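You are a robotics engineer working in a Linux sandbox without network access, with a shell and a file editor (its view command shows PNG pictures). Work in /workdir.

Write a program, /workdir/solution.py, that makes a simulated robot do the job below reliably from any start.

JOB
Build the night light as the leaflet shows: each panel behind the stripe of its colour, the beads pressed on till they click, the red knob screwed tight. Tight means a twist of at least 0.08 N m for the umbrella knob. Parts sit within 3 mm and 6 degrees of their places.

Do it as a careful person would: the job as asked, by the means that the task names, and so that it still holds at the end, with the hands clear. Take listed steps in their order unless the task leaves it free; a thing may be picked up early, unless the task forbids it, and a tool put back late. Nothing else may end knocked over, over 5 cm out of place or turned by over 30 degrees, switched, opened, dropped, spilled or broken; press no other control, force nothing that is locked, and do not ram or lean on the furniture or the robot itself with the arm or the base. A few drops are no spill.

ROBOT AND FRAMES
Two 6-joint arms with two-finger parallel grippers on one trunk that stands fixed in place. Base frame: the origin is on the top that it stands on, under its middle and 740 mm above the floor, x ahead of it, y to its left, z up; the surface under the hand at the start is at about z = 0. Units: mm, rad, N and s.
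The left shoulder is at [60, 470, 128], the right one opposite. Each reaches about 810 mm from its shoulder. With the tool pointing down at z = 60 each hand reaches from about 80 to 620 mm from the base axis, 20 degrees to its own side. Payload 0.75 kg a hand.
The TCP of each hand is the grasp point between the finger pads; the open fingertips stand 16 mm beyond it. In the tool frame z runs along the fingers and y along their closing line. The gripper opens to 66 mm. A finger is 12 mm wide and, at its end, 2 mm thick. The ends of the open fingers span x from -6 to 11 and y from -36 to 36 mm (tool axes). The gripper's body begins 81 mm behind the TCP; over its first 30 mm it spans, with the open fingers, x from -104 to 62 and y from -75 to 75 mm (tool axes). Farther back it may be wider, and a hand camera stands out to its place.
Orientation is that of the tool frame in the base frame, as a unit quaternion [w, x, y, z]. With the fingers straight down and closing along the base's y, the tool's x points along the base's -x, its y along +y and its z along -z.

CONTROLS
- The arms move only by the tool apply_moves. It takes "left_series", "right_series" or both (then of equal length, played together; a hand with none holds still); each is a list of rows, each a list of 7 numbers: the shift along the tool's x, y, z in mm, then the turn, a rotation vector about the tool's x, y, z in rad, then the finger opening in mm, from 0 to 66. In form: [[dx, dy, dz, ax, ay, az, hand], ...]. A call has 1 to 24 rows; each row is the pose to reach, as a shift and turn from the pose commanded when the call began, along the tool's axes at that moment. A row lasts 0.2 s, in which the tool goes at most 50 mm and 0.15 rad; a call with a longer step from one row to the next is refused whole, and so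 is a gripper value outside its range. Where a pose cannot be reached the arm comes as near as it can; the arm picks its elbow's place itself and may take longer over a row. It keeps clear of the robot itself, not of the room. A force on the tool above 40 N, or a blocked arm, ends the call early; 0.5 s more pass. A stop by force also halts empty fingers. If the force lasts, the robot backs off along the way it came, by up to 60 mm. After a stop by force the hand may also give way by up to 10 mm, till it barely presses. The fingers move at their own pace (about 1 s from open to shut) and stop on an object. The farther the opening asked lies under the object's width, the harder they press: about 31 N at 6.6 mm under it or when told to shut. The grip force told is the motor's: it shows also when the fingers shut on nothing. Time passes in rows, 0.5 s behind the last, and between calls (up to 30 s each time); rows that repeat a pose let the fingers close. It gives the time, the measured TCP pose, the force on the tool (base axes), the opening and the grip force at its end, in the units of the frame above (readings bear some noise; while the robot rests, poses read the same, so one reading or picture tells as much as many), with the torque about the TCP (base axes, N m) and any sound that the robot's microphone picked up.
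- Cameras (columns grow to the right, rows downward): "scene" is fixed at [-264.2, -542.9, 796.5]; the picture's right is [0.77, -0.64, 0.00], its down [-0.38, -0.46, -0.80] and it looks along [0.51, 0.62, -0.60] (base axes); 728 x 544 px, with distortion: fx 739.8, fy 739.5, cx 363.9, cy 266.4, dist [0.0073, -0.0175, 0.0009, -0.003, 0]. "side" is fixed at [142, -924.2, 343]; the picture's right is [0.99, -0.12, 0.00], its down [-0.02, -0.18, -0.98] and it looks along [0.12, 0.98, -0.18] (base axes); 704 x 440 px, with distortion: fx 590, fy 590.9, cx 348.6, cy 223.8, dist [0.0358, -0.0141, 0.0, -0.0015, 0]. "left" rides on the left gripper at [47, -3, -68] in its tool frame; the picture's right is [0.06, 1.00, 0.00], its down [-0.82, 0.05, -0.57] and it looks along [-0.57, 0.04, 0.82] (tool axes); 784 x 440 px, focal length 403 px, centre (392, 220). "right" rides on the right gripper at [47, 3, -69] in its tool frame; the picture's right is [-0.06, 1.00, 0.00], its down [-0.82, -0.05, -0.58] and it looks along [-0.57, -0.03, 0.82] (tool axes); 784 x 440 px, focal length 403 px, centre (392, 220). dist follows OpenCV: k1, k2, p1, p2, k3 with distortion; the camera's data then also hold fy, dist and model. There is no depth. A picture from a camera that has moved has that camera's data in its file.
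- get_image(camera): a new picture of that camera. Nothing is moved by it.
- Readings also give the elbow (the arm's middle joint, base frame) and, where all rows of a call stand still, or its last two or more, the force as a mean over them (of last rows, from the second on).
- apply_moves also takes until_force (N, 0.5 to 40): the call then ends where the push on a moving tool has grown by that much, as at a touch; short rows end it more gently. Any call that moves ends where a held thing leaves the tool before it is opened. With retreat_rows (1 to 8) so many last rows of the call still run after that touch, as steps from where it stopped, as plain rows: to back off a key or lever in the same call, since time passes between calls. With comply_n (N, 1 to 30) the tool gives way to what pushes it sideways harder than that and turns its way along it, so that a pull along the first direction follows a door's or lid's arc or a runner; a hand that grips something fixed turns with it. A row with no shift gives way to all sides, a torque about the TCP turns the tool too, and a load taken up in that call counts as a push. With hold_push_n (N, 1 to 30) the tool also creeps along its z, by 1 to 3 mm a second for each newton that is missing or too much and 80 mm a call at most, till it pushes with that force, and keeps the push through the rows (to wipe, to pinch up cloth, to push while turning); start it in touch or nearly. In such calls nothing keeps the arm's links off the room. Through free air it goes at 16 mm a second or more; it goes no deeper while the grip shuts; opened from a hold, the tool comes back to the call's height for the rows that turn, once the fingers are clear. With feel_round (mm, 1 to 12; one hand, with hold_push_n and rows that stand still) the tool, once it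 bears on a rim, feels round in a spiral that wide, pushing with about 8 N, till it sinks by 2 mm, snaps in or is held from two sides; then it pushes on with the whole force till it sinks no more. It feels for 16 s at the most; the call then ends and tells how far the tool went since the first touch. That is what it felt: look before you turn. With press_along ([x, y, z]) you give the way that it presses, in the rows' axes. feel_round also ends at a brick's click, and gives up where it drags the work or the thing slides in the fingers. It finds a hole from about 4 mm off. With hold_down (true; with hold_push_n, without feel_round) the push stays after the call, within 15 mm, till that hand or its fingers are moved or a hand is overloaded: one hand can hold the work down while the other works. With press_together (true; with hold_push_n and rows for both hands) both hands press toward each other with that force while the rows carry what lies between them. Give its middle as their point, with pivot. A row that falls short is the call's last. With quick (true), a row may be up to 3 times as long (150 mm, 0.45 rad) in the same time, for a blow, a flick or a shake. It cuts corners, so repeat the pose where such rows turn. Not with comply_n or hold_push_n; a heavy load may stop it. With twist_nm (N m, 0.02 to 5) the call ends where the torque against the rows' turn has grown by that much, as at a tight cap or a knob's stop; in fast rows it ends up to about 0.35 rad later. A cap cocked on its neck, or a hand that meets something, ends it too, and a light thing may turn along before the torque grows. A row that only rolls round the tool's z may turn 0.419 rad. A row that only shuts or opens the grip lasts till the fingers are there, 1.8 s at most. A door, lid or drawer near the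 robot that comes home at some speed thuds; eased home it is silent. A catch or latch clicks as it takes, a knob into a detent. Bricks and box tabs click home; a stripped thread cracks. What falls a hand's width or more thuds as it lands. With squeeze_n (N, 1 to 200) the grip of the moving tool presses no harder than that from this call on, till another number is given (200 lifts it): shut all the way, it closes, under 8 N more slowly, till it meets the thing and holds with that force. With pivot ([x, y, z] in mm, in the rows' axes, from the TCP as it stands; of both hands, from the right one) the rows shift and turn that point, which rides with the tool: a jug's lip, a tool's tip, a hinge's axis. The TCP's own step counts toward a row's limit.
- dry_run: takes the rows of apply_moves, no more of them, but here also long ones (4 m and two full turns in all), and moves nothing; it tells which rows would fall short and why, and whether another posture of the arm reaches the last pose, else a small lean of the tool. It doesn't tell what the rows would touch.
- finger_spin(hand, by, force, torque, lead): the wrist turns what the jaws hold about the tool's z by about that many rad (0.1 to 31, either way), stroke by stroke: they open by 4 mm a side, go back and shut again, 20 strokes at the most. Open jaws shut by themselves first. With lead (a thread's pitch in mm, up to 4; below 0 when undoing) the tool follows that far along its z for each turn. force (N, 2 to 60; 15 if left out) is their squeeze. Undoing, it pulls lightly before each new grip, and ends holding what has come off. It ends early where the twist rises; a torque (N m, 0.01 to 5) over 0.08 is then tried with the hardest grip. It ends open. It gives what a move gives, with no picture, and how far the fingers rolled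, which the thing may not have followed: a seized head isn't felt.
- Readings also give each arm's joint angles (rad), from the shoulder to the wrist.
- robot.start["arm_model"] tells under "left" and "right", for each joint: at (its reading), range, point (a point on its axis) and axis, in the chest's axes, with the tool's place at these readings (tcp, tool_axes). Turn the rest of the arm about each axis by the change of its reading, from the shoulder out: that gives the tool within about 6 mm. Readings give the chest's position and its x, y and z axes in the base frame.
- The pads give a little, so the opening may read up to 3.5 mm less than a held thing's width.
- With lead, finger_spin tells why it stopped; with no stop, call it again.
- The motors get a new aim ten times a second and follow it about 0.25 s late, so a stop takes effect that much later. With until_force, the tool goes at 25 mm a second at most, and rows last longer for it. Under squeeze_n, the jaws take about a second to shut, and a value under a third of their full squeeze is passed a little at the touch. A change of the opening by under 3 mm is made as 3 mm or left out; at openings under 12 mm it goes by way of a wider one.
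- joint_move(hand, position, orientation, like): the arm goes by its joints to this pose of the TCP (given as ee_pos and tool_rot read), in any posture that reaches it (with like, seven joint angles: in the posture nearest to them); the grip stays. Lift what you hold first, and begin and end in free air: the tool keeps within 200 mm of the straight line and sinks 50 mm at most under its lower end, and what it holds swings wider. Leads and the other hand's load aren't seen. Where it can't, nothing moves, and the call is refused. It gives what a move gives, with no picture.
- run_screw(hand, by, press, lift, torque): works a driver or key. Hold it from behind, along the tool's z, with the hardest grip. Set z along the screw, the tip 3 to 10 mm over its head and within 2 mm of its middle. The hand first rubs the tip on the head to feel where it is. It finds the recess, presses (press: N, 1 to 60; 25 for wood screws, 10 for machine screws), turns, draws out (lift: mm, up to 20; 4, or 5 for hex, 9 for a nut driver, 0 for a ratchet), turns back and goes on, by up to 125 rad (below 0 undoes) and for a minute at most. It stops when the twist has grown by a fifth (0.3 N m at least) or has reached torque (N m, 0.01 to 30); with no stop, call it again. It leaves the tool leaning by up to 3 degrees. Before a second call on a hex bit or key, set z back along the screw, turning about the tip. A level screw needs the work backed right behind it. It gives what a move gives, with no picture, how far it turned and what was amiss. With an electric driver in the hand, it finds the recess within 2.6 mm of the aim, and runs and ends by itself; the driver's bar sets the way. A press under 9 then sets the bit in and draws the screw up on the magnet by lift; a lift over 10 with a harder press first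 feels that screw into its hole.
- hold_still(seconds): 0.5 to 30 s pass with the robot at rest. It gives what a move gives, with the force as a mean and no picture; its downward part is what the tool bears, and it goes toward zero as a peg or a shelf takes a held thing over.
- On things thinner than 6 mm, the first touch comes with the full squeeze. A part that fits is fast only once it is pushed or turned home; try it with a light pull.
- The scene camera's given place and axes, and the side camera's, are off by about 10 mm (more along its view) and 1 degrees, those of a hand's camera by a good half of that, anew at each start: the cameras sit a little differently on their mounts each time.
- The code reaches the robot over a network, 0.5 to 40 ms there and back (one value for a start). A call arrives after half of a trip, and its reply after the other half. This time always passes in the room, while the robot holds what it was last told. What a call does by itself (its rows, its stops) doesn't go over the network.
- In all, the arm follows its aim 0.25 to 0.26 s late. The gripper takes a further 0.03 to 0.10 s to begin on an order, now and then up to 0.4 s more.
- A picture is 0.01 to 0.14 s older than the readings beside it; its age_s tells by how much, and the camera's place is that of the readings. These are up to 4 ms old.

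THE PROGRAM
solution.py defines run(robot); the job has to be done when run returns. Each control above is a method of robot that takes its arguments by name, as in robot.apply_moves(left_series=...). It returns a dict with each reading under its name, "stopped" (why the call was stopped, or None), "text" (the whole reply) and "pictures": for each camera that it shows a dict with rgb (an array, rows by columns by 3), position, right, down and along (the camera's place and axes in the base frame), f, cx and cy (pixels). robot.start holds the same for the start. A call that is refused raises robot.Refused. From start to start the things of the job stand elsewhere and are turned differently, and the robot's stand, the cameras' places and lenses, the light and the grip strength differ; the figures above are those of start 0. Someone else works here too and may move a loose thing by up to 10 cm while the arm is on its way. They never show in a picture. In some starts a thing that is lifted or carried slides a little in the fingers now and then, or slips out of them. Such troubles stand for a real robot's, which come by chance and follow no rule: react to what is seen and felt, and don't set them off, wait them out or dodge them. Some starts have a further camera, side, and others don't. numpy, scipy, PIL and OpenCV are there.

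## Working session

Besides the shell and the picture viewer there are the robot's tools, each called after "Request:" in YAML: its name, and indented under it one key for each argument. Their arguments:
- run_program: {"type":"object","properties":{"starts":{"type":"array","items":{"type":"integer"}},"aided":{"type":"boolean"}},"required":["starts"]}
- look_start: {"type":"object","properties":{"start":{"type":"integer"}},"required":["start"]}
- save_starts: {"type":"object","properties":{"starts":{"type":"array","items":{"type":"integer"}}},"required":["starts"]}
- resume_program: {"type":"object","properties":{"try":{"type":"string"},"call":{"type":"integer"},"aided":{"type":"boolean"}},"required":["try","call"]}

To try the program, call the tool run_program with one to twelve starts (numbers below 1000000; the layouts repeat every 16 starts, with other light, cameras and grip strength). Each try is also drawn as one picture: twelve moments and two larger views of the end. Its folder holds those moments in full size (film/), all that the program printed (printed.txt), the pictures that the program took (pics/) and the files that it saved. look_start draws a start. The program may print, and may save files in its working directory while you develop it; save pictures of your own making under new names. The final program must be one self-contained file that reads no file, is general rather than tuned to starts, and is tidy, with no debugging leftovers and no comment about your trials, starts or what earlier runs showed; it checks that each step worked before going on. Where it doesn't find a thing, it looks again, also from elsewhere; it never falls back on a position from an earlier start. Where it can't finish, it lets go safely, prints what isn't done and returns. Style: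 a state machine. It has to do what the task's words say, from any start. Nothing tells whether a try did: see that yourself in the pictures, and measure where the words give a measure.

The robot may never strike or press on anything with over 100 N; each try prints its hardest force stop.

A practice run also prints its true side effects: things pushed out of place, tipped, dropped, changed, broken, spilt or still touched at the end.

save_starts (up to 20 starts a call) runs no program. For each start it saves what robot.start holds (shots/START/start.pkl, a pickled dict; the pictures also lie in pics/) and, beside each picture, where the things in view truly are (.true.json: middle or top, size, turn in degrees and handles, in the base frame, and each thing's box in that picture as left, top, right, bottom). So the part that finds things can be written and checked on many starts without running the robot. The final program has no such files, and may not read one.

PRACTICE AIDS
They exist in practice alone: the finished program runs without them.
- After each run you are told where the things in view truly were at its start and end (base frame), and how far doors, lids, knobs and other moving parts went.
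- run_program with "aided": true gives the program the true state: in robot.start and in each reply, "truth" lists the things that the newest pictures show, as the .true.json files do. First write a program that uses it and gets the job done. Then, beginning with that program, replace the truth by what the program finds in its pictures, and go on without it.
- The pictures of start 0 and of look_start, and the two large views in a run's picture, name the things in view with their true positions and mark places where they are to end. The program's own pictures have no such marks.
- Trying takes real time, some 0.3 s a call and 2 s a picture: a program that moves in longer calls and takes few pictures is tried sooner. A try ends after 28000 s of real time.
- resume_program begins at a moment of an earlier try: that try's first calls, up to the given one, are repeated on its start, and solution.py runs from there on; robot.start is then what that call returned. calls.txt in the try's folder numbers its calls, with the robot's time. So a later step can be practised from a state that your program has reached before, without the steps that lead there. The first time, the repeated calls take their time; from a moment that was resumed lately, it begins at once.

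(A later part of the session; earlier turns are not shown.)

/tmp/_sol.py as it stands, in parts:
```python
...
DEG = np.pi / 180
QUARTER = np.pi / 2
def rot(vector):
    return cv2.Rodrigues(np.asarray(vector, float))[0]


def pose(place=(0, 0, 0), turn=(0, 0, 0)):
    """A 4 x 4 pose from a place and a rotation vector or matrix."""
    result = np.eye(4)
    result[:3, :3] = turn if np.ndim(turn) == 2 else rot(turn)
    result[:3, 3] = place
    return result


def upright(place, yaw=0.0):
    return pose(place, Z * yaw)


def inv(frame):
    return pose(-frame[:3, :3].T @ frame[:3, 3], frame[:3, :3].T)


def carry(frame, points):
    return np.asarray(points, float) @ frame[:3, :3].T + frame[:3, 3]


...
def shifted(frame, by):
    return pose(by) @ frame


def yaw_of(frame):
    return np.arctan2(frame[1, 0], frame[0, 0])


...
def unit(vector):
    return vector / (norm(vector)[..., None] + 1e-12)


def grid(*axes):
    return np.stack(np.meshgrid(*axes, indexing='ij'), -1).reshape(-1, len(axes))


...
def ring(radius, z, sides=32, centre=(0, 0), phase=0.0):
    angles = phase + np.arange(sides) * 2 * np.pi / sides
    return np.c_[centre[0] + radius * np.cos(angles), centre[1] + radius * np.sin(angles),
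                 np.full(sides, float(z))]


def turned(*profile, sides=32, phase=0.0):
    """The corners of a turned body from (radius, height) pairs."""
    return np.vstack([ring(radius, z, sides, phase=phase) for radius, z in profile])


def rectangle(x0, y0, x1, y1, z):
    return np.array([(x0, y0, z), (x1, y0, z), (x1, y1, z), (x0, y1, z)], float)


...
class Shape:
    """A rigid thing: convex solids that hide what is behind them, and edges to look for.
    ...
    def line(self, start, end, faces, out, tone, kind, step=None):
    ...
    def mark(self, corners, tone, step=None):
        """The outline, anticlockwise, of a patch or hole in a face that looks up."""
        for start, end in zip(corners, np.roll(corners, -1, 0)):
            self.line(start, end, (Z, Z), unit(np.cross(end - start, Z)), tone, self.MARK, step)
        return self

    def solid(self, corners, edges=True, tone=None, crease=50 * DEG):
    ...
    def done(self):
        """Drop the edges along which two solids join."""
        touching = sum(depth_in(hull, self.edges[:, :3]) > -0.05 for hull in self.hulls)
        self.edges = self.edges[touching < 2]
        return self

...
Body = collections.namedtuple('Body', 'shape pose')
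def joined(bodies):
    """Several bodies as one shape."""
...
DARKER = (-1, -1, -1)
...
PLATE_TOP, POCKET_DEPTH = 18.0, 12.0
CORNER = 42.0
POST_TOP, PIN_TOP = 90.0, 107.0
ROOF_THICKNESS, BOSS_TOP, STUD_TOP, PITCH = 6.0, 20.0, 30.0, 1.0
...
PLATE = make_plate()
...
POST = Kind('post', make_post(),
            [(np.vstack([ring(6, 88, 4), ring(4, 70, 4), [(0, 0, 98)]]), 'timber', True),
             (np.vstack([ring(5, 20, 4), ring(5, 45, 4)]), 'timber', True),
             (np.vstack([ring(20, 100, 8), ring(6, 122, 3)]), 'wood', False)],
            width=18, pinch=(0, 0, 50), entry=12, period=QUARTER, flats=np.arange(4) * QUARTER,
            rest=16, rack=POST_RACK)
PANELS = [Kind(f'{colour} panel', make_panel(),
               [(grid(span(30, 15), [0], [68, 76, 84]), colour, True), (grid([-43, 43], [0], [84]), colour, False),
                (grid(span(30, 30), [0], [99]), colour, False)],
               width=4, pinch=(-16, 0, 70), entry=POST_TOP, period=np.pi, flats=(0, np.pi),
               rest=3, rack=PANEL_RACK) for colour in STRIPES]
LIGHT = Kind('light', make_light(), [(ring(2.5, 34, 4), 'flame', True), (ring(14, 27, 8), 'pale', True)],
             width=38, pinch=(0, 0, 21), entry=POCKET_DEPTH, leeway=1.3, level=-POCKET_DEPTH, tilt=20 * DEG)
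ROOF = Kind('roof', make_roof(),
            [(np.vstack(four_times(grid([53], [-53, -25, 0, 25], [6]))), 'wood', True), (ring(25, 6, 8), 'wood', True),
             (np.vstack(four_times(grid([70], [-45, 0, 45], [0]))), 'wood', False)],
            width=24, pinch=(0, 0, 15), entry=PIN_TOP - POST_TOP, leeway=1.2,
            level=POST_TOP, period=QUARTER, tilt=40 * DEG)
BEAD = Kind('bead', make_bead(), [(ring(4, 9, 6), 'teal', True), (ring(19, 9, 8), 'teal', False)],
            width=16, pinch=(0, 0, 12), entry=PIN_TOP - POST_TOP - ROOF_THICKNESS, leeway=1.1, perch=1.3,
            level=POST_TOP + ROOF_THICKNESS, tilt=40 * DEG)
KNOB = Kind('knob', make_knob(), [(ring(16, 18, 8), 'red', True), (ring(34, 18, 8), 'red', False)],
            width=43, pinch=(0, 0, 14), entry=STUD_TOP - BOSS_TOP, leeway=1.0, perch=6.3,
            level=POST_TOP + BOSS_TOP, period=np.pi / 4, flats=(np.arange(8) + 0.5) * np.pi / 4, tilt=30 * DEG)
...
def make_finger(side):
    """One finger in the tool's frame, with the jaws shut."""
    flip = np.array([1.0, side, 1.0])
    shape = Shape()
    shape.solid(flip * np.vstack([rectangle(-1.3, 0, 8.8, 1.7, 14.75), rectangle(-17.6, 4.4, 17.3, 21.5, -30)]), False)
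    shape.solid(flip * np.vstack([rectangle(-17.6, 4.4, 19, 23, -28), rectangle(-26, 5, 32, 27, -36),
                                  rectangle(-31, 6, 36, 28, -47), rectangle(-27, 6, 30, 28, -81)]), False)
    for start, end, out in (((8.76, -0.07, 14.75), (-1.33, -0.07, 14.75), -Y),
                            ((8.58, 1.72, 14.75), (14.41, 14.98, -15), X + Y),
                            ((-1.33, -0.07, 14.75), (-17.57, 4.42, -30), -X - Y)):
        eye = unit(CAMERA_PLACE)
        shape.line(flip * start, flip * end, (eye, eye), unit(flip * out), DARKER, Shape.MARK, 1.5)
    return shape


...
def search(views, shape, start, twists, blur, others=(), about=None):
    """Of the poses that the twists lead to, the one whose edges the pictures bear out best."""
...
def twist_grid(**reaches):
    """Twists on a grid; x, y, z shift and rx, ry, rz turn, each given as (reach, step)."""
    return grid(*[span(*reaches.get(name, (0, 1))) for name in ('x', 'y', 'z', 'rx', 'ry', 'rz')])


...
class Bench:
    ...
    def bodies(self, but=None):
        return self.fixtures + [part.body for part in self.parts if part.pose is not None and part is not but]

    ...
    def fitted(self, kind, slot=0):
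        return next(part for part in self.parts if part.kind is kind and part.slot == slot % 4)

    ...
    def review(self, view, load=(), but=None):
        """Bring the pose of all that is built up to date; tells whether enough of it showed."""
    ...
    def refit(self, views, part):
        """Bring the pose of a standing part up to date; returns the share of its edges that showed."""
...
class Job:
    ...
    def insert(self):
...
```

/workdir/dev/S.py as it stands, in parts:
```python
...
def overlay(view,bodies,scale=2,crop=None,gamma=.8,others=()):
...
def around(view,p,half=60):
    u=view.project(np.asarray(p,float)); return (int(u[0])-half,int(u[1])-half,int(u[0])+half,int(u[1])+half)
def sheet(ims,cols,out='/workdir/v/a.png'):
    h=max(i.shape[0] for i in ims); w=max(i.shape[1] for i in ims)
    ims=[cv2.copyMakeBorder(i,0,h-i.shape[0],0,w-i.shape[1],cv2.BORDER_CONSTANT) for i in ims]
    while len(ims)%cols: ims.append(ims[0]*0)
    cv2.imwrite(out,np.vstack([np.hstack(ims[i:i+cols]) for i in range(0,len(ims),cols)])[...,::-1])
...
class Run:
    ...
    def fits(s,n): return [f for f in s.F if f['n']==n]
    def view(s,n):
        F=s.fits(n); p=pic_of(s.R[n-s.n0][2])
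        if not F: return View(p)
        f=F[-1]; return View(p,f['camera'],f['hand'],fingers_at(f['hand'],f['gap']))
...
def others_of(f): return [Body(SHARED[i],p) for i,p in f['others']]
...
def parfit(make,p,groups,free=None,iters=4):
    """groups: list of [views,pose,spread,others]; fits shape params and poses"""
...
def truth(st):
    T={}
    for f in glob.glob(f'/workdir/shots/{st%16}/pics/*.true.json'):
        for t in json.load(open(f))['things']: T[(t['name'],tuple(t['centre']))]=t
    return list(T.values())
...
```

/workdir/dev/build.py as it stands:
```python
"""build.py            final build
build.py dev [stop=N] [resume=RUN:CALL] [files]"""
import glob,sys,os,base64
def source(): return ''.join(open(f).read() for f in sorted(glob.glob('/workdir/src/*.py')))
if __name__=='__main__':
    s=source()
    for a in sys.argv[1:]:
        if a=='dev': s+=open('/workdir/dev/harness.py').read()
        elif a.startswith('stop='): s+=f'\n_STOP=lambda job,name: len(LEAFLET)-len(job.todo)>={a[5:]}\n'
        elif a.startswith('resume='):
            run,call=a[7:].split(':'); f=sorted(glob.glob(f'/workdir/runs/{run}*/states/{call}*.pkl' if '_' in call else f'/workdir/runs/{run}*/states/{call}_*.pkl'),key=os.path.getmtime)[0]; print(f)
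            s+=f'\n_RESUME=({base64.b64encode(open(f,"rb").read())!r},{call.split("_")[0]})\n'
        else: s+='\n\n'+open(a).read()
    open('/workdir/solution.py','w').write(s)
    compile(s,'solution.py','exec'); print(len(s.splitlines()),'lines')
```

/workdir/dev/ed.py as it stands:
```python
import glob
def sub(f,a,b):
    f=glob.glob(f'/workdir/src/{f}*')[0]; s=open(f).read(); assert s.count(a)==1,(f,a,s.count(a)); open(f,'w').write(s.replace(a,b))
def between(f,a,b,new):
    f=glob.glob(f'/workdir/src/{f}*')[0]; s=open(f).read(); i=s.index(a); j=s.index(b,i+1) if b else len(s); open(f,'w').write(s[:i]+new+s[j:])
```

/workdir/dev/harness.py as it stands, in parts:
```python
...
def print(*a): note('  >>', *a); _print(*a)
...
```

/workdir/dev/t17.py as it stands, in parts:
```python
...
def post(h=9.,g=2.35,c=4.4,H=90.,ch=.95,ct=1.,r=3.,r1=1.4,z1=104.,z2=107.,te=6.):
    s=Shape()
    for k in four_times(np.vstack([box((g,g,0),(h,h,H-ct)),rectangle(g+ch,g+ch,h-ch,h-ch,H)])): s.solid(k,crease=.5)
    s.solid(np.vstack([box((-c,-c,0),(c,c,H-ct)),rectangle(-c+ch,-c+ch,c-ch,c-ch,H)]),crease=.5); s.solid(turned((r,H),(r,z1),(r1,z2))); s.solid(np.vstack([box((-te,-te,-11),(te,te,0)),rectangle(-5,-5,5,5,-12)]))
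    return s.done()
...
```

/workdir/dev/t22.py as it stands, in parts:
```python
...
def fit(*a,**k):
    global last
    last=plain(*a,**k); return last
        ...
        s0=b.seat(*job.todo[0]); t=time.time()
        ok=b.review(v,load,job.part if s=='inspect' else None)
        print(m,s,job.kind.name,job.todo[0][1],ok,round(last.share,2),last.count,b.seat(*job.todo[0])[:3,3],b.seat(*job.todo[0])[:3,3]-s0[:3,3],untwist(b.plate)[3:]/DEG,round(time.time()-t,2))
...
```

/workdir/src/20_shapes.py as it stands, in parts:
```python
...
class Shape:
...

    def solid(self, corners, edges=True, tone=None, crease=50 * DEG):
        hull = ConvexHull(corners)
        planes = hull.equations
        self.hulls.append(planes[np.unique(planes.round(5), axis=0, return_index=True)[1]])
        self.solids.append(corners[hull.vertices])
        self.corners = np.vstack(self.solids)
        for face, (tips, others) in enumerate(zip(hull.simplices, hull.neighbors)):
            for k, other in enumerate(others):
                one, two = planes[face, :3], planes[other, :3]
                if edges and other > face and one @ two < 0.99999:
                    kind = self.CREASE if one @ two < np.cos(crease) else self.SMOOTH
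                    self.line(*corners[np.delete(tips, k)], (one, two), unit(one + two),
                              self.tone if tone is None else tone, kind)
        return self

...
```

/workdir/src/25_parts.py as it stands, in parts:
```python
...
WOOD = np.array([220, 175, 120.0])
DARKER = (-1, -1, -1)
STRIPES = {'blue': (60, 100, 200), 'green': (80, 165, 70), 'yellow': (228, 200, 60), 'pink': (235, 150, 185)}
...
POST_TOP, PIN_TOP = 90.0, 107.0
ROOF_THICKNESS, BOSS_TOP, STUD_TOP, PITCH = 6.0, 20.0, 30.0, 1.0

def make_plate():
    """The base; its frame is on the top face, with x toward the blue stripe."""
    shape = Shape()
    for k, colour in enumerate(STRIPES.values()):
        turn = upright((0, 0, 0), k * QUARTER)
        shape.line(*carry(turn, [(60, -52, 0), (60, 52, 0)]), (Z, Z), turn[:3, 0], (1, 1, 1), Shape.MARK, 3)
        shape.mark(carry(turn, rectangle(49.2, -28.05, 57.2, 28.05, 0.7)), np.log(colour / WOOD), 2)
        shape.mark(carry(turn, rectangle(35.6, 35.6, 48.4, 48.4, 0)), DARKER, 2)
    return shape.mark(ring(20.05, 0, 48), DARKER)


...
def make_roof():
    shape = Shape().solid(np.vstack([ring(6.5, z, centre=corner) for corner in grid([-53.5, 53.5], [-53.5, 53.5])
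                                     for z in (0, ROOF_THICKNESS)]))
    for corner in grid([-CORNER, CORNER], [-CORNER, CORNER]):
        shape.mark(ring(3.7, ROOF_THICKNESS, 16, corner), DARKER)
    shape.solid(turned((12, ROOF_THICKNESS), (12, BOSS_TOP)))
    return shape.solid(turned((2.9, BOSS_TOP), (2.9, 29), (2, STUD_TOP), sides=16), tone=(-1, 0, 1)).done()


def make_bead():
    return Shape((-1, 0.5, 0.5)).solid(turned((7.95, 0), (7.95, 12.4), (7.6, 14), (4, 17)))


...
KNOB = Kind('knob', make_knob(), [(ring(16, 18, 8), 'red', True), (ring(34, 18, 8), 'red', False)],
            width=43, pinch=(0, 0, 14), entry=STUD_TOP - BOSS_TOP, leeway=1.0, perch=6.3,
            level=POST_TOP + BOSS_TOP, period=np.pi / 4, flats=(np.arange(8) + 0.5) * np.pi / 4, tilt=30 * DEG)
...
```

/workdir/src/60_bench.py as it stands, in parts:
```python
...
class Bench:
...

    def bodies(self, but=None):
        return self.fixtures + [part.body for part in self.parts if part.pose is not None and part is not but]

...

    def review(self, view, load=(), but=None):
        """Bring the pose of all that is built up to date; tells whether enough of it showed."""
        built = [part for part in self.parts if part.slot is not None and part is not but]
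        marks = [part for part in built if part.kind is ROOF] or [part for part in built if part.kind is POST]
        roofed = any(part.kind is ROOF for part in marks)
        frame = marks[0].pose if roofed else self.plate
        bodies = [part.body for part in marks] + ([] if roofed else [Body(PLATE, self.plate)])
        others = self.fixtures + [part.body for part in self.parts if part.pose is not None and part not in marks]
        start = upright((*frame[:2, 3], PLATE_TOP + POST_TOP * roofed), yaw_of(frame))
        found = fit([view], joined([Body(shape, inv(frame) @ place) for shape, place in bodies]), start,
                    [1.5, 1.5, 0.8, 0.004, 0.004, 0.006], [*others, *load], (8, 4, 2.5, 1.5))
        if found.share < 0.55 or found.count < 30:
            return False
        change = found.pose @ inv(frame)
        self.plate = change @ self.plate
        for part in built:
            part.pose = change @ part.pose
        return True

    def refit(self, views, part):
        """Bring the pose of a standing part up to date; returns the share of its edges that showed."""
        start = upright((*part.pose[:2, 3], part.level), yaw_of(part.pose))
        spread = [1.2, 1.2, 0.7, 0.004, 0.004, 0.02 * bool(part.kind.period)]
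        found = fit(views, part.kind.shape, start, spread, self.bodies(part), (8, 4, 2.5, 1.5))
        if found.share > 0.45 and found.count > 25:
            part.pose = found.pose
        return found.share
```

View /workdir/v/a.png

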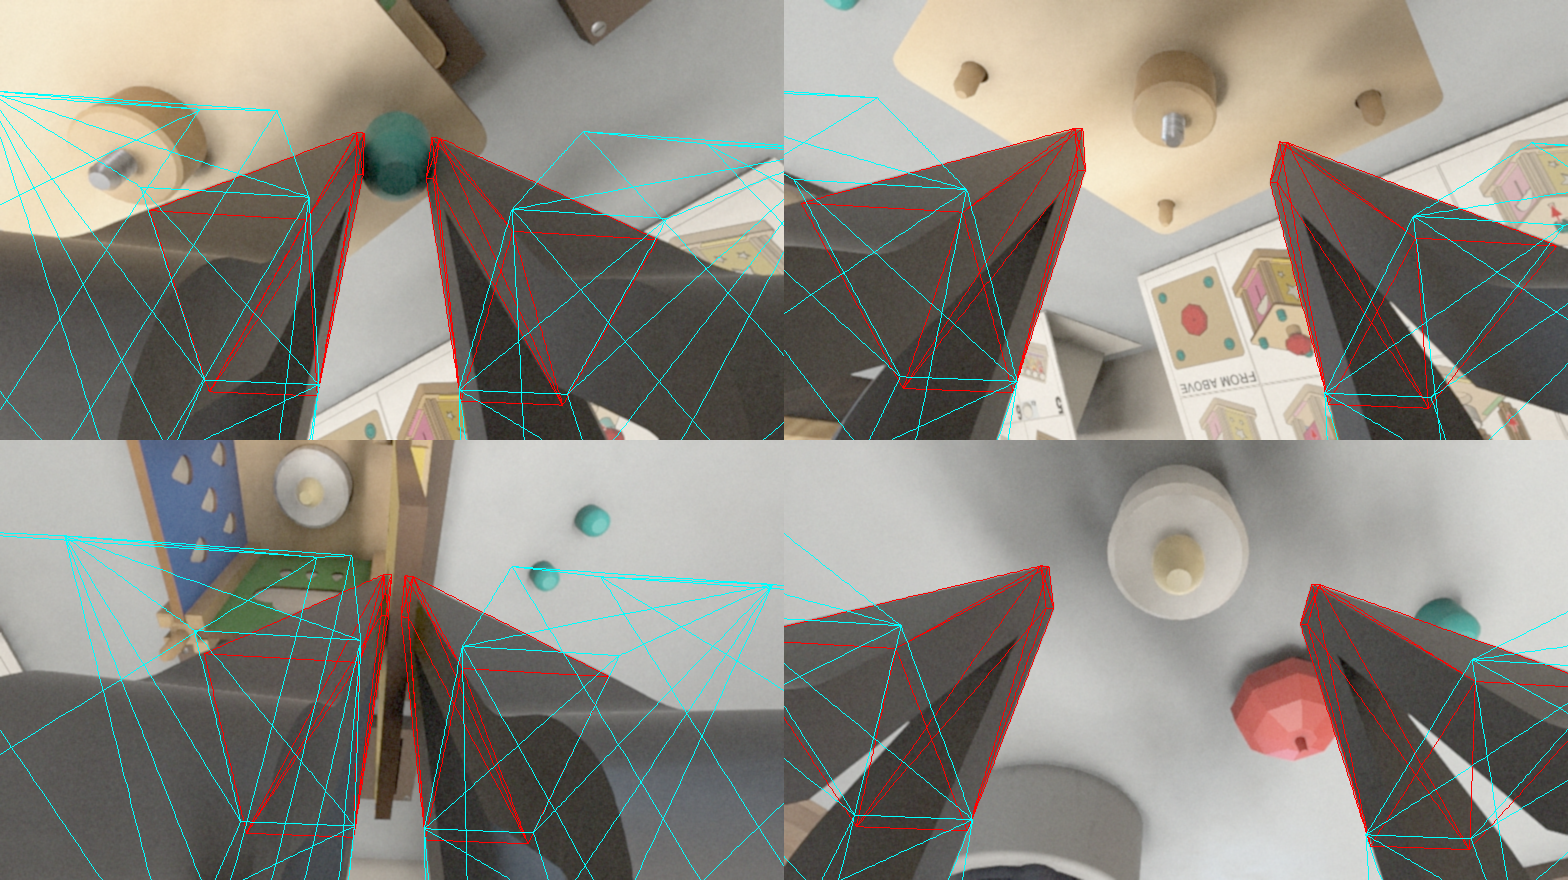

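```bash
cd /workdir/dev && python3 - <<'E'
from ed import *
sub('25',"""rectangle(-17.6, 4.4, 19, 23, -28), rectangle(-26, 5, 32, 27, -36),
                                  rectangle(-31, 6, 36, 28, -47), rectangle(-27, 6, 30, 28, -81)]), False)""","""rectangle(-17.6, 4.4, 17.3, 21.5, -30), rectangle(-26, 5, 20, 27, -37),
                                  rectangle(-31, 6, 29, 28, -49), rectangle(-27, 6, 30, 28, -81)]), False)""")
E
cat > t24.py <<'E'
from S import *
r=Run('020_start6')
def make(r=12,c=1,cz=1,top=20,sr=2.9,st=30,sc=.9,hole=3.7,half=53.5,rad=6.5):
    shape = Shape().solid(np.vstack([ring(rad, z, centre=corner) for corner in grid([-half, half], [-half, half]) for z in (0, ROOF_THICKNESS)]))
    for corner in grid([-CORNER, CORNER], [-CORNER, CORNER]):
        shape.mark(ring(hole, ROOF_THICKNESS, 16, corner), DARKER)
    shape.solid(turned((r, ROOF_THICKNESS), (r, top-cz),(r-c,top)))
    return shape.solid(turned((sr, top), (sr, st-sc), (sr-sc, st), sides=16), tone=(-1, 0, 1)).done()
G=[]
for n in (355,357,360,378,392,397,399,427,430,461):
    f=[f for f in r.fits(n) if f['name']=='roof'][-1]; G.append([[r.view(n)],f['pose'],[3,3,3,.01,.01,.02],others_of(f)])
p=parfit(make,dict(r=12,c=1,cz=1,top=20,sr=2.9,st=30,sc=.9,hole=3.7,half=53.5,rad=6.5),G,free=['r','c','cz','top','sr','st','sc','hole'])
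sh=make(**p)
sheet([overlay(g[0][0],[(sh,g[1],g[3])],3,around(g[0][0],carry(g[1],(0,0,20)),80),.7) for g in G[:9:1] if g is not G[0]][:6],3)
E
python3 t24.py
```

```text
{'r': '11.99+-0.02', 'c': '0.97+-0.46', 'cz': '0.97+-0.39', 'top': '20.91+-0.39', 'sr': '2.98+-0.04', 'st': '30.15+-0.41', 'sc': '1.29+-0.46', 'hole': '3.76+-0.03'} [np.float64(0.94), np.float64(0.91), np.float64(0.93), np.float64(0.93), np.float64(0.7), np.float64(0.78), np.float64(0.8), np.float64(0.87), np.float64(0.9), np.float64(1.0)]
```

View /workdir/v/a.png

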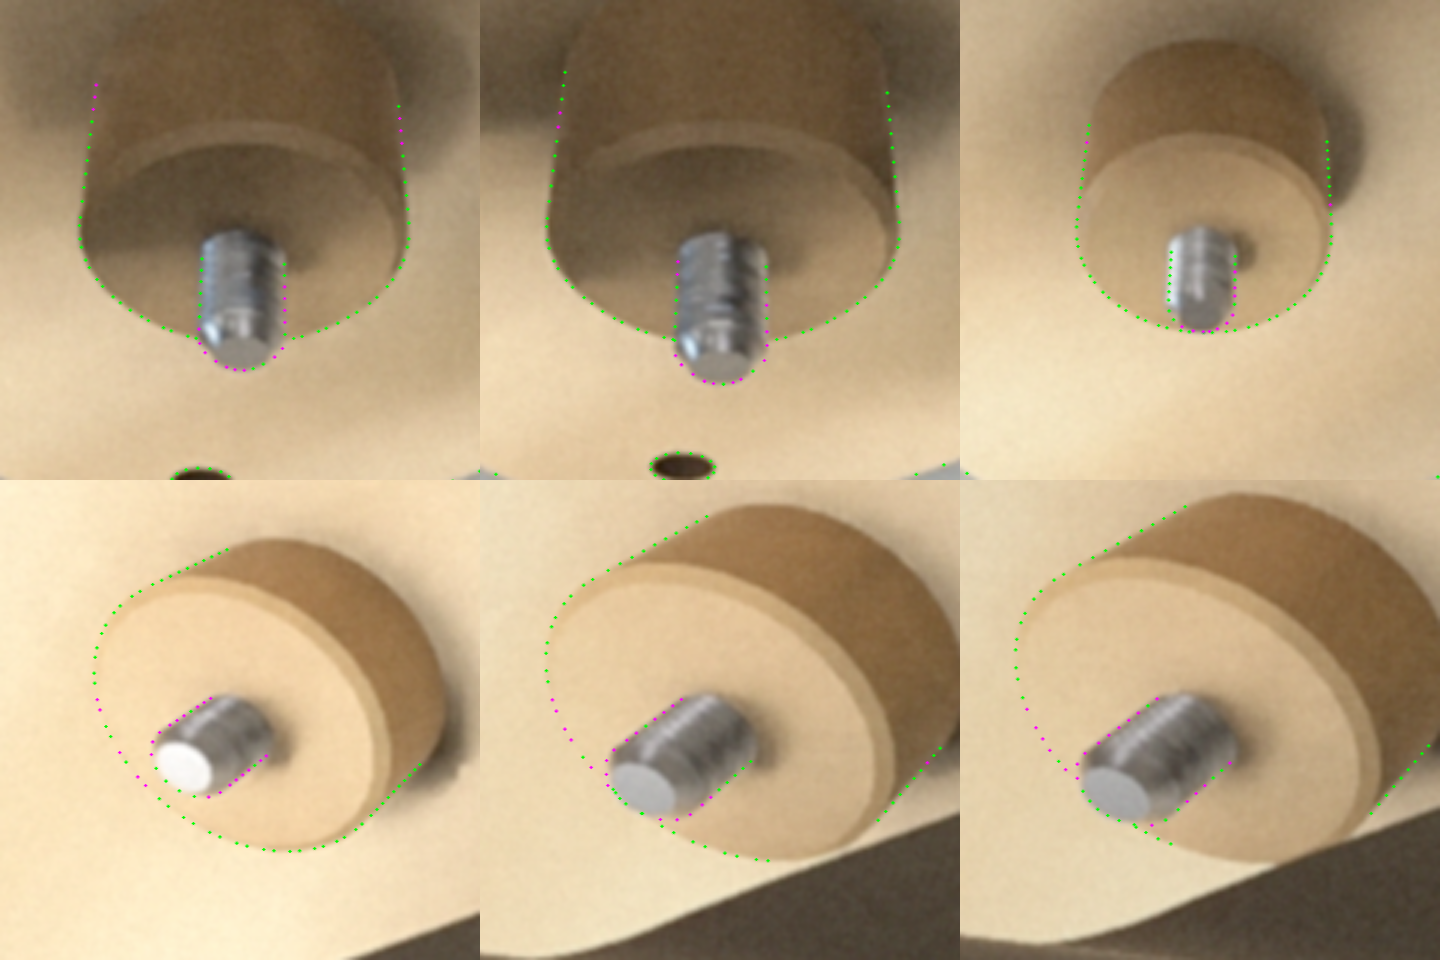

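```bash
cd /workdir/dev && python3 - <<'E'
s=open('t24.py').read()
s=s.replace("(r-c,top)))","(r-c,top)),crease=40*DEG)").replace("sides=16), tone=(-1, 0, 1)).done()","sides=16), tone=(-1, 0, 1)).done().mark(ring(r+.05,ROOF_THICKNESS+.05),DARKER)").replace("c=1,cz=1,top=20,sr=2.9,st=30,sc=.9,hole=3.7,half=53.5,rad=6.5),G","c=1,cz=1,top=21,sr=2.75,st=30,sc=.9,hole=3.75,half=53.5,rad=6.5),G")
open('t24.py','w').write(s)
E
python3 t24.py; python3 -c "
from S import *
for t in truth(0): print(t['name'],t['centre'],t['size'])"
```

```text
{'r': '12.00+-0.02', 'c': '1.00+-0.02', 'cz': '1.08+-0.04', 'top': '20.99+-0.04', 'sr': '2.97+-0.04', 'st': '30.23+-0.45', 'sc': '1.42+-0.49', 'hole': '3.77+-0.03'} [np.float64(0.89), np.float64(0.82), np.float64(0.79), np.float64(0.88), np.float64(0.75), np.float64(0.81), np.float64(0.37), np.float64(0.85), np.float64(0.89), np.float64(1.0)]
battery light [147.0, 48.0, 21.0] [38.0, 38.0, 41.0]
corner post [222.0, 315.0, 64.0] [18.0, 18.0, 119.0]
corner post [274.0, 315.0, 64.0] [18.0, 18.0, 119.0]
corner post [326.0, 315.0, 64.0] [18.0, 18.0, 119.0]
corner post [378.0, 315.0, 64.0] [18.0, 18.0, 119.0]
side panel [321.0, 410.0, 48.0] [73.0, 4.0, 89.0]
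side panel [237.0, 410.0, 48.0] [73.0, 4.0, 89.0]
side panel [363.0, 410.0, 48.0] [73.0, 4.0, 89.0]
side panel [279.0, 410.0, 48.0] [73.0, 4.0, 89.0]
roof plate [434.0, -50.0, 15.0] [120.0, 120.0, 30.0]
cap bead [99.0, 237.0, 9.0] [16.0, 16.0, 17.0]
cap bead [157.0, 247.0, 9.0] [16.0, 16.0, 17.0]
cap bead [152.0, 171.0, 9.0] [16.0, 16.0, 17.0]
cap bead [269.0, 21.0, 9.0] [16.0, 16.0, 17.0]
umbrella knob [258.0, -86.0, 18.0] [46.0, 46.0, 35.0]
paint case [310.0, -445.0, 26.0] [190.0, 130.0, 53.0]
```

View /workdir/v/a.png

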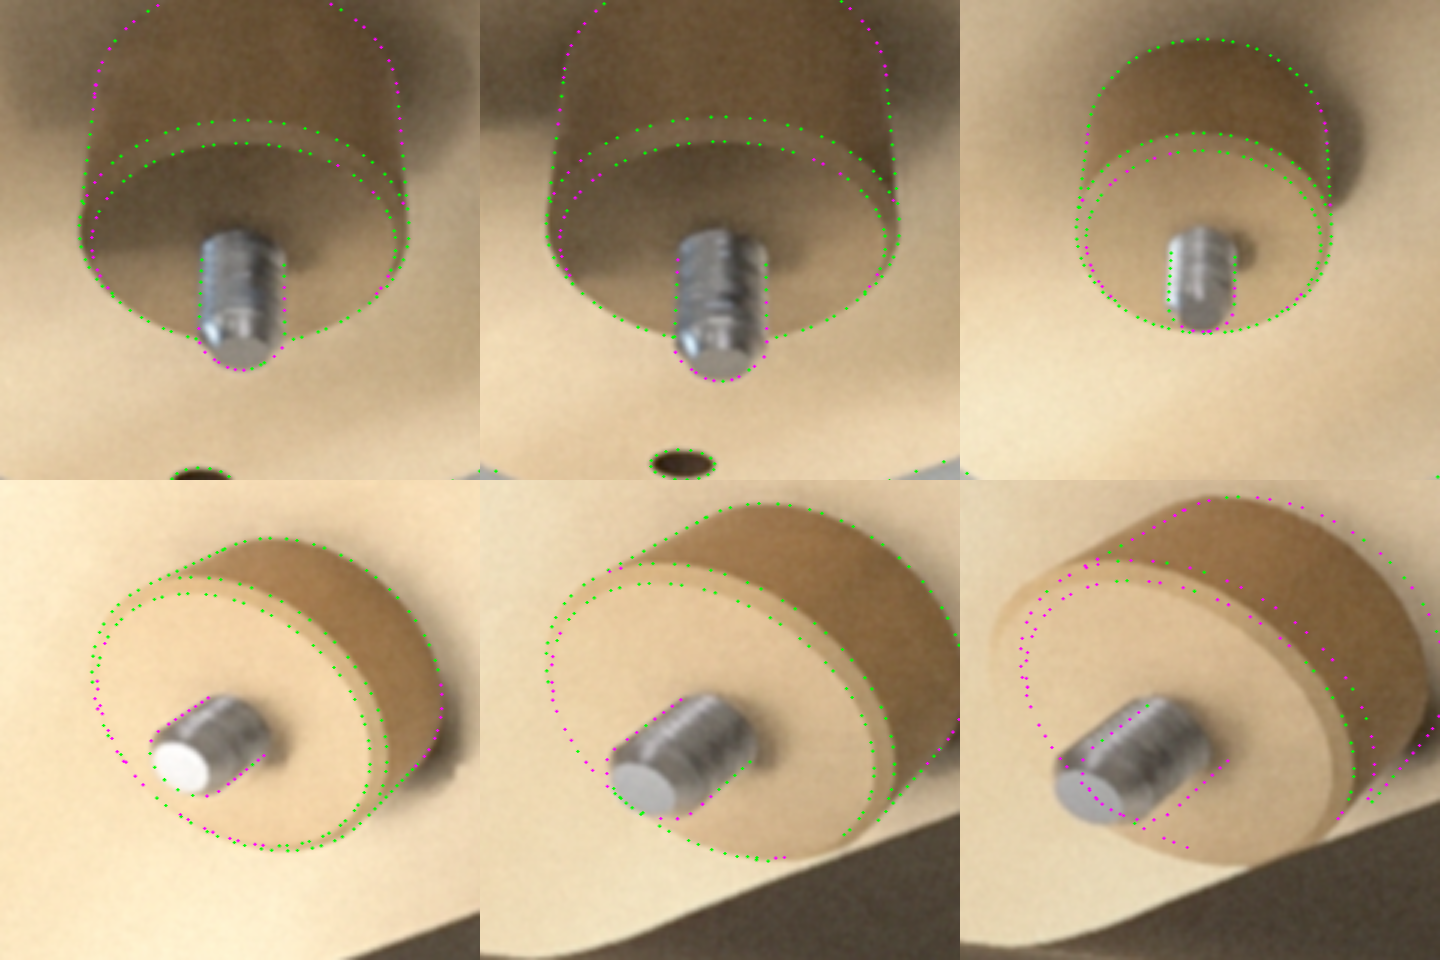

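```bash
cd /workdir/dev && cat > /tmp/e2.py <<'E'
import sys; sys.path.insert(0,'/workdir/dev')
from ed import *
sub('20',"""    def solid(self""","""    def band(self, corners, tone):
        \"\"\"A line, anticlockwise, round an upright wall; tone is the colour change on going up.\"\"\"
        for start, end in zip(corners, np.roll(corners, -1, 0)):
            out = unit(np.cross(end - start, Z))
            self.line(start, end, (out, out), -Z, tone, self.MARK)
        return self

    def solid(self""")
sub('25',"DARKER = (-1, -1, -1)","DARKER, LIGHTER = (-1, -1, -1), (1, 1, 1)")
sub('25',"turn[:3, 0], (1, 1, 1), Shape.MARK","turn[:3, 0], LIGHTER, Shape.MARK")
sub('25',"= 6.0, 20.0, 30.0, 1.0","= 6.0, 21.0, 30.0, 1.0")
between('25',"        shape.mark(ring(3.7,","def make_bead",'''        shape.mark(ring(3.75, ROOF_THICKNESS, 16, corner), DARKER)
    shape.solid(turned((12, ROOF_THICKNESS), (12, BOSS_TOP - 1), (11, BOSS_TOP)))
    shape.solid(turned((2.9, BOSS_TOP), (2.9, 29), (1.8, STUD_TOP), sides=16), tone=(-1, 0, 1)).done()
    return shape.band(ring(12.05, ROOF_THICKNESS + 0.05), DARKER).band(ring(12, BOSS_TOP - 1.05), LIGHTER)


''')
sub('25',"perch=6.3","perch=5.6")
between('60',"    def review(","    def refit(",'''    def review(self, view, load=(), but=None):
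        """Bring the pose of all that is built up to date; tells whether enough of it showed."""
        built = [part for part in self.parts if part.slot is not None and part is not but]
        marks = [part for part in built if part.kind is ROOF]
        if marks:
            frame, level, shape = marks[0].pose, PLATE_TOP + ROOF.level, ROOF.shape
        else:
            marks, frame, level = [part for part in built if part.kind is POST], self.plate, PLATE_TOP
            shape = joined([Body(PLATE, np.eye(4))] + [Body(POST.shape, inv(frame) @ post.pose) for post in marks])
        others = [*self.bodies(*marks), *load]
        start = upright((*frame[:2, 3], level), yaw_of(frame))
        start = search([view], shape, start, twist_grid(x=(2.4, 0.6), y=(2.4, 0.6)), 1.5, others)
        found = fit([view], shape, start, [1.5, 1.5, 0.8, 0.004, 0.004, 0.006], others, (5, 3, 2, 1.5))
        if found.share < 0.55 or found.count < 30:
            return False
        change = found.pose @ inv(frame)
        self.plate = change @ self.plate
        for part in built:
            part.pose = change @ part.pose
        return True

''')
sub('60',"""    def bodies(self, but=None):
        return self.fixtures + [part.body for part in self.parts if part.pose is not None and part is not but]""","""    def bodies(self, *but):
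        return self.fixtures + [part.body for part in self.parts if part.pose is not None and part not in but]""")
E
python3 /tmp/e2.py; python3 t22.py 020_start6 | awk '{$NF=""; print}' | cut -c1-120
```

```text
168 bring post 3 True 0.81 336 [353.41 153.64 19.31] [-0.12 0.32 0.9 ] [-0.41 -0. 2.03] 
171 line_up post 3 True 0.79 298 [353.54 153.46 18.87] [-0.05 0.16 0.54] [-0.3 -0.18 2.12] 
174 line_up post 3 True 0.8 301 [353.39 153.42 18.94] [-0.15 -0.04 0.07] [-0.31 -0.16 2.12] 
177 line_up post 3 True 0.81 300 [353.49 153.58 18.72] [ 0.1 0.16 -0.23] [-0.3 -0.14 2.14] 
180 line_up post 3 True 0.81 291 [353.7 153.76 18.52] [ 0.2 0.18 -0.19] [-0.28 -0.2 2.12] 
182 insert post 3 True 0.79 276 [353.44 153.53 18.81] [-0.27 -0.02 0.74] [-0.32 -0.22 2.03] 
184 insert post 3 True 0.78 263 [353.32 153.38 18.81] [-0.13 -0.15 0. ] [-0.27 -0.28 1.98] 
188 inspect post 3 True 0.79 545 [353.45 153.33 19.06] [0.03 0.09 0.78] [-0.16 -0.09 2.12] 
203 bring blue panel 0 True 0.76 657 [352.22 195.17 18.73] [-0.38 0.24 0.42] [ 0.05 -0.34 1.81] 
206 line_up blue panel 0 True 0.76 650 [352.58 195.52 18.87] [-0.02 0.64 0.73] [ 0.09 -0.39 1.9 ] 
209 line_up blue panel 0 True 0.78 638 [352.55 195.38 18.66] [-0.03 -0.14 -0.21] [ 0.07 -0.35 1.9 ] 
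211 insert blue panel 0 True 0.76 625 [352.7 194.87 19.1 ] [-0.07 -0.04 0.98] [ 0.28 -0.38 1.68] 
213 insert blue panel 0 True 0.8 495 [352.56 195.38 19.1 ] [-0.14 0.51 -0. ] [ 0.15 -0.42 1.88] 
215 insert blue panel 0 True 0.61 490 [352.66 195.8 18.03] [ 0.09 0.42 -1.06] [ 0.09 -0.26 1.86] 
219 inspect blue panel 0 True 0.75 677 [352.15 195.61 19.12] [-0.44 0.23 0.51] [ 0.5 -0.34 1.92] 
246 bring green panel 1 True 0.75 358 [310.35 236.19 17.01] [ 1.22 -0.27 -1.57] [ 0.15 -0.18 1.72] 
249 line_up green panel 1 True 0.78 505 [308.97 236.26 18.53] [-0.32 -0. 0.27] [ 0.11 -0.2 2.13] 
252 line_up green panel 1 True 0.79 527 [308.84 236.43 18.56] [-0.13 0.17 0.03] [ 0.11 -0.17 2.11] 
255 line_up green panel 1 True 0.78 492 [308.79 236.52 18.94] [-0.05 0.09 0.38] [ 0.08 -0.25 2.17] 
257 insert green panel 1 True 0.8 471 [309.14 236.46 18.78] [-0.27 0.28 0.54] [ 0.11 -0.13 2.11] 
259 insert green panel 1 True 0.88 441 [309.04 236.42 18.72] [-0.11 -0.04 -0.06] [ 0.16 -0.02 2.22] 
261 insert green panel 1 True 0.63 501 [309.05 236.08 19.1 ] [ 0.01 -0.34 0.38] [0.31 0.04 2.29] 
265 inspect green panel 1 True 0.66 576 [309.63 235.79 17.72] [-0.19 -0.09 -0.52] [0. 0.07 2.05] 
305 bring yellow panel 2 True 0.65 263 [268.09 193.31 16.39] [-0.13 0.95 -2.06] [-0.18 -0.26 2.16] 
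308 line_up yellow panel 2 True 0.61 237 [268.15 192.8 16.89] [-0.18 0.32 -1.38] [ 0.06 -0.22 2.34] 
310 insert yellow panel 2 True 0.73 205 [268.43 192.79 16.71] [-0.03 0.34 -1.51] [ 0.13 -0.17 2.43] 
312 insert yellow panel 2 True 0.7 276 [268.26 191.88 18.11] [-0.17 -0.92 1.4 ] [-0.16 0.04 2.93] 
314 insert yellow panel 2 True 0.61 353 [268.85 192.44 17.86] [ 0.59 0.57 -0.25] [-0.35 0.08 2.46] 
318 inspect yellow panel 2 True 0.75 514 [268.49 192.66 18.66] [-0.45 0.12 0.15] [-0.39 -0.42 1.83] 
339 bring pink panel 3 True 0.74 368 [312.37 152.31 17.55] [ 0.24 0.87 -0.97] [-0.21 -0.04 2.44] 
342 line_up pink panel 3 True 0.69 340 [312.07 152.43 17.68] [-0.29 0.61 -0.61] [-0.27 -0.13 2.19] 
344 insert pink panel 3 True 0.74 323 [311.57 152.18 17.49] [-0.78 0.36 -0.8 ] [-0.16 -0.15 1.84] 
346 insert pink panel 3 True 0.66 398 [311.73 151.81 18.12] [ 0.16 -0.37 0.63] [-0.05 -0.28 1.86] 
348 insert pink panel 3 True 0.65 344 [311.7 152.06 18.03] [-0.04 0.25 -0.09] [-0.01 -0.04 1.82] 
352 inspect pink panel 3 True 0.74 558 [312.07 151.97 18.46] [-0.12 -0.05 0.05] [0.12 0.18 1.87] 
367 bring roof 0 False 0.0 0 [311.17 194.05 108.35] [0. 0. 0.] [ 0.01 -0.01 1.9 ] 
370 line_up roof 0 False 0.0 0 [311.17 194.05 108.35] [0. 0. 0.] [ 0.01 -0.01 1.9 ] 
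372 insert roof 0 False 0.0 0 [311.17 194.05 108.35] [0. 0. 0.] [ 0.01 -0.01 1.9 ] 
374 insert roof 0 True 0.66 116 [312.26 193.37 108.47] [ 1.1 -0.68 0.12] [-0.16 -0.14 1.96] 
378 inspect roof 0 True 0.76 117 [310.92 193.53 108.6 ] [-0.43 -0.23 0.18] [0.15 0.34 2.15] 
392 bring bead 0 True 0.75 165 [351.49 236.71 114.85] [ 0.11 -0.27 -0.6 ] [-0.03 0.09 1.68] 
395 line_up bead 0 True 0.8 170 [351.4 237.11 115.25] [-0.06 0.43 0.5 ] [-0.05 -0.02 2.15] 
397 insert bead 0 True 0.82 163 [350.41 237.84 115.37] [-1.35 0.77 0.71] [-0.06 -0.07 2.58] 
399 insert bead 0 True 0.82 153 [351.28 237.6 115.37] [ 0.87 -0.24 0.01] [-0.12 -0.09 2.41] 
401 insert bead 0 True 0.82 154 [350.85 237.56 115.26] [-0.43 -0.04 -0.11] [-0.12 -0.1 2.42] 
405 inspect bead 0 True 0.83 187 [351.32 236.82 115.08] [-0.44 -0.6 1.25] [-0.16 -0.26 1.89] 
427 bring bead 1 True 0.89 212 [267.08 234.58 115.29] [-0.72 -0.21 1.43] [-0.03 -0.24 1.98] 
430 line_up bead 1 True 0.89 109 [267.18 234.86 115.27] [0.12 0.31 0.15] [0.22 0.11 1.85] 
432 insert bead 1 True 0.86 105 [267.01 234.49 115.35] [-0.13 -0.38 0.11] [ 0.03 -0.03 2.06] 
434 insert bead 1 True 0.88 146 [266.94 234.22 115.29] [-0.07 -0.27 -0.06] [-0.07 -0.1 2.02] 
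436 insert bead 1 True 0.88 146 [267.1 234.06 115.16] [ 0.15 -0.16 -0.13] [-0.07 -0.09 2.1 ] 
440 inspect bead 1 True 0.8 233 [266.89 233.98 115.26] [-0.16 -0.08 0.18] [-0.06 0. 2.02] 
461 bring bead 2 True 1.0 67 [269.52 150.83 114.93] [-0.58 0.72 -0.23] [ 0.03 -0.12 1.86] 
464 line_up bead 2 True 0.97 64 [269.76 150.7 114.96] [ 0.25 -0.16 0.07] [-0.12 0.03 2.02] 
466 insert bead 2 True 0.94 68 [269.35 151.12 115.01] [-0.47 0.51 -0.03] [-0.03 -0.14 1.55] 
468 insert bead 2 True 0.94 66 [269.24 151.09 115.22] [-0.11 -0.03 0.22] [-0.02 -0.13 1.59] 
472 inspect bead 2 True 1.0 72 [269.27 150.3 115.17] [ 0.01 -0.77 -0.01] [-0.03 -0.16 1.89] 
```

```bash
cd /workdir/dev && cat > /tmp/e3.py <<'E'
import sys; sys.path.insert(0,'/workdir/dev')
from ed import *
between('60',"    def seat(","    def refit(",'''    def anchors(self, kind, slot):
        """The fitted parts that hold this one; none if the base does."""
        if kind in PANELS:
            return [self.fitted(POST, slot - 1), self.fitted(POST, slot)]
        if kind is ROOF:
            return [self.fitted(POST, k) for k in range(4)]
        return [self.fitted(ROOF)] if kind in (BEAD, KNOB) else []

    def seat(self, kind, slot):
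        """The pose in which a part is to end."""
        side, anchors = self.plate @ upright((0, 0, 0), slot * QUARTER), self.anchors(kind, slot)
        if kind is LIGHT:
            return shifted(side, -Z * POCKET_DEPTH)
        if kind is POST:
            return side @ pose((CORNER, CORNER, 0))
        if kind is KNOB:
            return upright(carry(anchors[0].pose, Z * BOSS_TOP))
        if kind is BEAD:
            turn = QUARTER * round((yaw_of(side) - yaw_of(anchors[0].pose)) / QUARTER)
            return upright(carry(anchors[0].pose, rot(Z * turn) @ (CORNER, CORNER, ROOF_THICKNESS)))
        tops = np.array([carry(post.pose, Z * POST_TOP) for post in anchors])
        if kind is ROOF:
            yaw = np.angle(np.sum((tops[:, 0] + 1j * tops[:, 1]) * np.exp(-1j * (np.arange(4) + 0.5) * QUARTER)))
            return upright(tops.mean(0), yaw)
        along = tops[1] - tops[0]
        return upright(tops.mean(0) - Z * POST_TOP, np.arctan2(along[1], along[0]))

    def review(self, view, kind, slot, load=()):
        """Bring all that is built up to date from what holds a part; tells whether enough of that showed."""
        anchors = self.anchors(kind, slot)
        if kind in (BEAD, KNOB):
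            frame, level, shape = anchors[0].pose, PLATE_TOP + ROOF.level, ROOF.shape
        else:
            frame, level = self.plate, PLATE_TOP
            shape = joined([Body(PLATE, np.eye(4))] + [Body(POST.shape, inv(frame) @ post.pose) for post in anchors])
        others = [*self.bodies(*anchors), *load]
        start = upright((*frame[:2, 3], level), yaw_of(frame))
        start = search([view], shape, start, twist_grid(x=(2.4, 0.6), y=(2.4, 0.6)), 1.5, others)
        found = fit([view], shape, start, [1.5, 1.5, 0.8, 0.004, 0.004, 0.006], others, (5, 3, 2, 1.5))
        if found.share < 0.55 or found.count < 30:
            return False
        change = found.pose @ inv(frame)
        self.plate = change @ self.plate
        for part in self.parts:
            if part.slot is not None:
                part.pose = change @ part.pose
        return True

''')
E
python3 /tmp/e3.py; sed -i "s/ok=b.review(v,load,job.part if s=='inspect' else None)/ok=b.review(v,*job.todo[0],load)/" t22.py; python3 t22.py 020_start6 | awk '{$NF=""; print}' | cut -c1-120 | head -40
```

```text
168 bring post 3 True 0.92 128 [353.59 153.29 18.34] [ 0.06 -0.03 -0.07] [ 0.01 -0.09 1.94] 
171 line_up post 3 True 0.92 132 [353.58 153.3 18.36] [-0.02 0.01 0.03] [ 0.01 -0.11 1.93] 
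174 line_up post 3 True 0.92 131 [353.4 153.21 18.46] [-0.18 -0.09 0.1 ] [ 0. -0.1 1.91] 
177 line_up post 3 True 0.94 126 [353.48 153.34 18.28] [ 0.08 0.13 -0.18] [ 0. -0.07 1.91] 
180 line_up post 3 True 0.95 125 [353.73 153.64 17.97] [ 0.26 0.31 -0.31] [-0.01 -0.07 1.92] 
182 insert post 3 True 0.98 125 [353.53 153.4 18.24] [-0.18 -0.15 0.17] [ 0. -0.09 1.9 ] 
184 insert post 3 True 0.96 126 [353.4 153.24 18.32] [-0.13 -0.16 0.08] [ 0.01 -0.09 1.89] 
188 inspect post 3 True 1.0 105 [353.5 152.97 18.55] [ 0.08 -0.28 0.27] [ 0.05 -0.03 1.9 ] 
203 bring blue panel 0 True 0.9 216 [352.53 195.55 18.26] [-0.07 0.62 -0.05] [-0.16 -0.15 1.85] 
206 line_up blue panel 0 True 0.84 266 [352.95 195.5 18.67] [0.36 0.62 0.54] [ 0.03 -0.22 1.73] 
209 line_up blue panel 0 True 0.97 213 [352.87 195.4 18.13] [-0.08 -0.1 -0.54] [-0.06 -0.17 1.78] 
211 insert blue panel 0 True 0.85 268 [352.77 194.91 18.9 ] [-0. 0. 0.78] [ 0.24 -0.33 1.66] 
213 insert blue panel 0 True 0.81 241 [353.37 195.35 18.74] [ 0.6 0.43 -0.16] [ 0.09 -0.04 1.71] 
215 insert blue panel 0 True 0.69 426 [352.59 195.84 18.24] [-0.78 0.5 -0.5 ] [ 0.06 -0.32 1.77] 
219 inspect blue panel 0 True 0.78 582 [352.15 195.6 19.1 ] [-0.44 0.21 0.49] [ 0.51 -0.34 1.92] 
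246 bring green panel 1 True 0.86 145 [309.22 236.28 18.33] [ 0.09 -0.18 -0.25] [ 0.24 -0.02 1.42] 
249 line_up green panel 1 True 0.88 151 [309.28 236.1 18.06] [-0. -0.16 -0.21] [ 0.09 -0.03 1.67] 
252 line_up green panel 1 True 0.86 164 [308.99 236.29 18.21] [-0.29 0.19 0.15] [ 0.09 -0.14 1.69] 
255 line_up green panel 1 True 0.87 157 [309.34 236.22 18.14] [ 0.35 -0.07 -0.06] [ 0.07 -0.06 1.62] 
257 insert green panel 1 True 0.9 172 [309.21 236.47 18.35] [-0.2 0.29 0.11] [ 0.01 -0.09 1.88] 
259 insert green panel 1 True 0.88 196 [309.12 236.31 18.4 ] [-0.09 -0.16 0.04] [ 0.15 -0.05 1.95] 
261 insert green panel 1 True 0.65 427 [309.14 235.81 18.96] [ 0.02 -0.5 0.56] [ 0.38 -0.04 1.88] 
265 inspect green panel 1 True 0.74 488 [309.61 235.79 17.74] [-0.21 -0.1 -0.49] [-0.01 0.09 1.98] 
305 bring yellow panel 2 True 0.97 37 [268.48 192.54 18.06] [ 0.26 0.18 -0.38] [-0. -0.02 2.04] 
308 line_up yellow panel 2 True 0.85 41 [268.51 192.62 17.9 ] [ 0.18 0.14 -0.36] [ 0.02 -0.09 1.88] 
310 insert yellow panel 2 True 0.79 38 [268.49 192.63 17.74] [ 0.03 0.17 -0.48] [-0. -0.08 2.01] 
312 insert yellow panel 2 True 0.82 45 [268.79 192.86 17.64] [ 0.3 0.23 -0.11] [ 0. -0.06 1.98] 
314 insert yellow panel 2 True 0.65 341 [268.98 192.37 18.71] [ 0.19 -0.5 1.07] [0.16 0.36 2.3 ] 
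318 inspect yellow panel 2 True 0.79 471 [268.49 192.67 18.6 ] [-0.45 0.13 0.09] [-0.35 -0.39 1.79] 
339 bring pink panel 3 True 0.83 169 [312.47 152.2 18.22] [ 0.34 0.76 -0.3 ] [-0.18 -0.01 2.02] 
342 line_up pink panel 3 True 0.85 178 [311.54 151.88 17.76] [-0.82 0.06 -0.52] [ 0.02 -0.4 1.65] 
344 insert pink panel 3 True 0.79 191 [312.29 152.11 18.02] [-0.06 0.29 -0.27] [-0.12 -0.1 1.68] 
346 insert pink panel 3 True 0.8 158 [311.7 151.77 18.15] [-0.59 -0.34 0.13] [-0.04 -0.26 1.81] 
348 insert pink panel 3 True 0.62 320 [311.74 152.04 18. ] [ 0.04 0.27 -0.15] [ 0.02 -0.12 1.77] 
352 inspect pink panel 3 True 0.79 487 [312.18 151.99 18.17] [-0.01 -0.03 -0.24] [ 0.07 -0.08 1.84] 
367 bring roof 0 False 0.0 0 [311.17 194.05 108.35] [0. 0. 0.] [ 0.01 -0.01 1.9 ] 
370 line_up roof 0 False 0.0 0 [311.17 194.05 108.35] [0. 0. 0.] [ 0.01 -0.01 1.9 ] 
372 insert roof 0 False 0.0 0 [311.17 194.05 108.35] [0. 0. 0.] [ 0.01 -0.01 1.9 ] 
374 insert roof 0 True 0.66 116 [312.26 193.37 108.47] [ 1.1 -0.68 0.12] [-0.16 -0.14 1.96] 
378 inspect roof 0 True 0.76 117 [310.92 193.53 108.6 ] [-0.43 -0.23 0.18] [0.15 0.34 2.15] 
```

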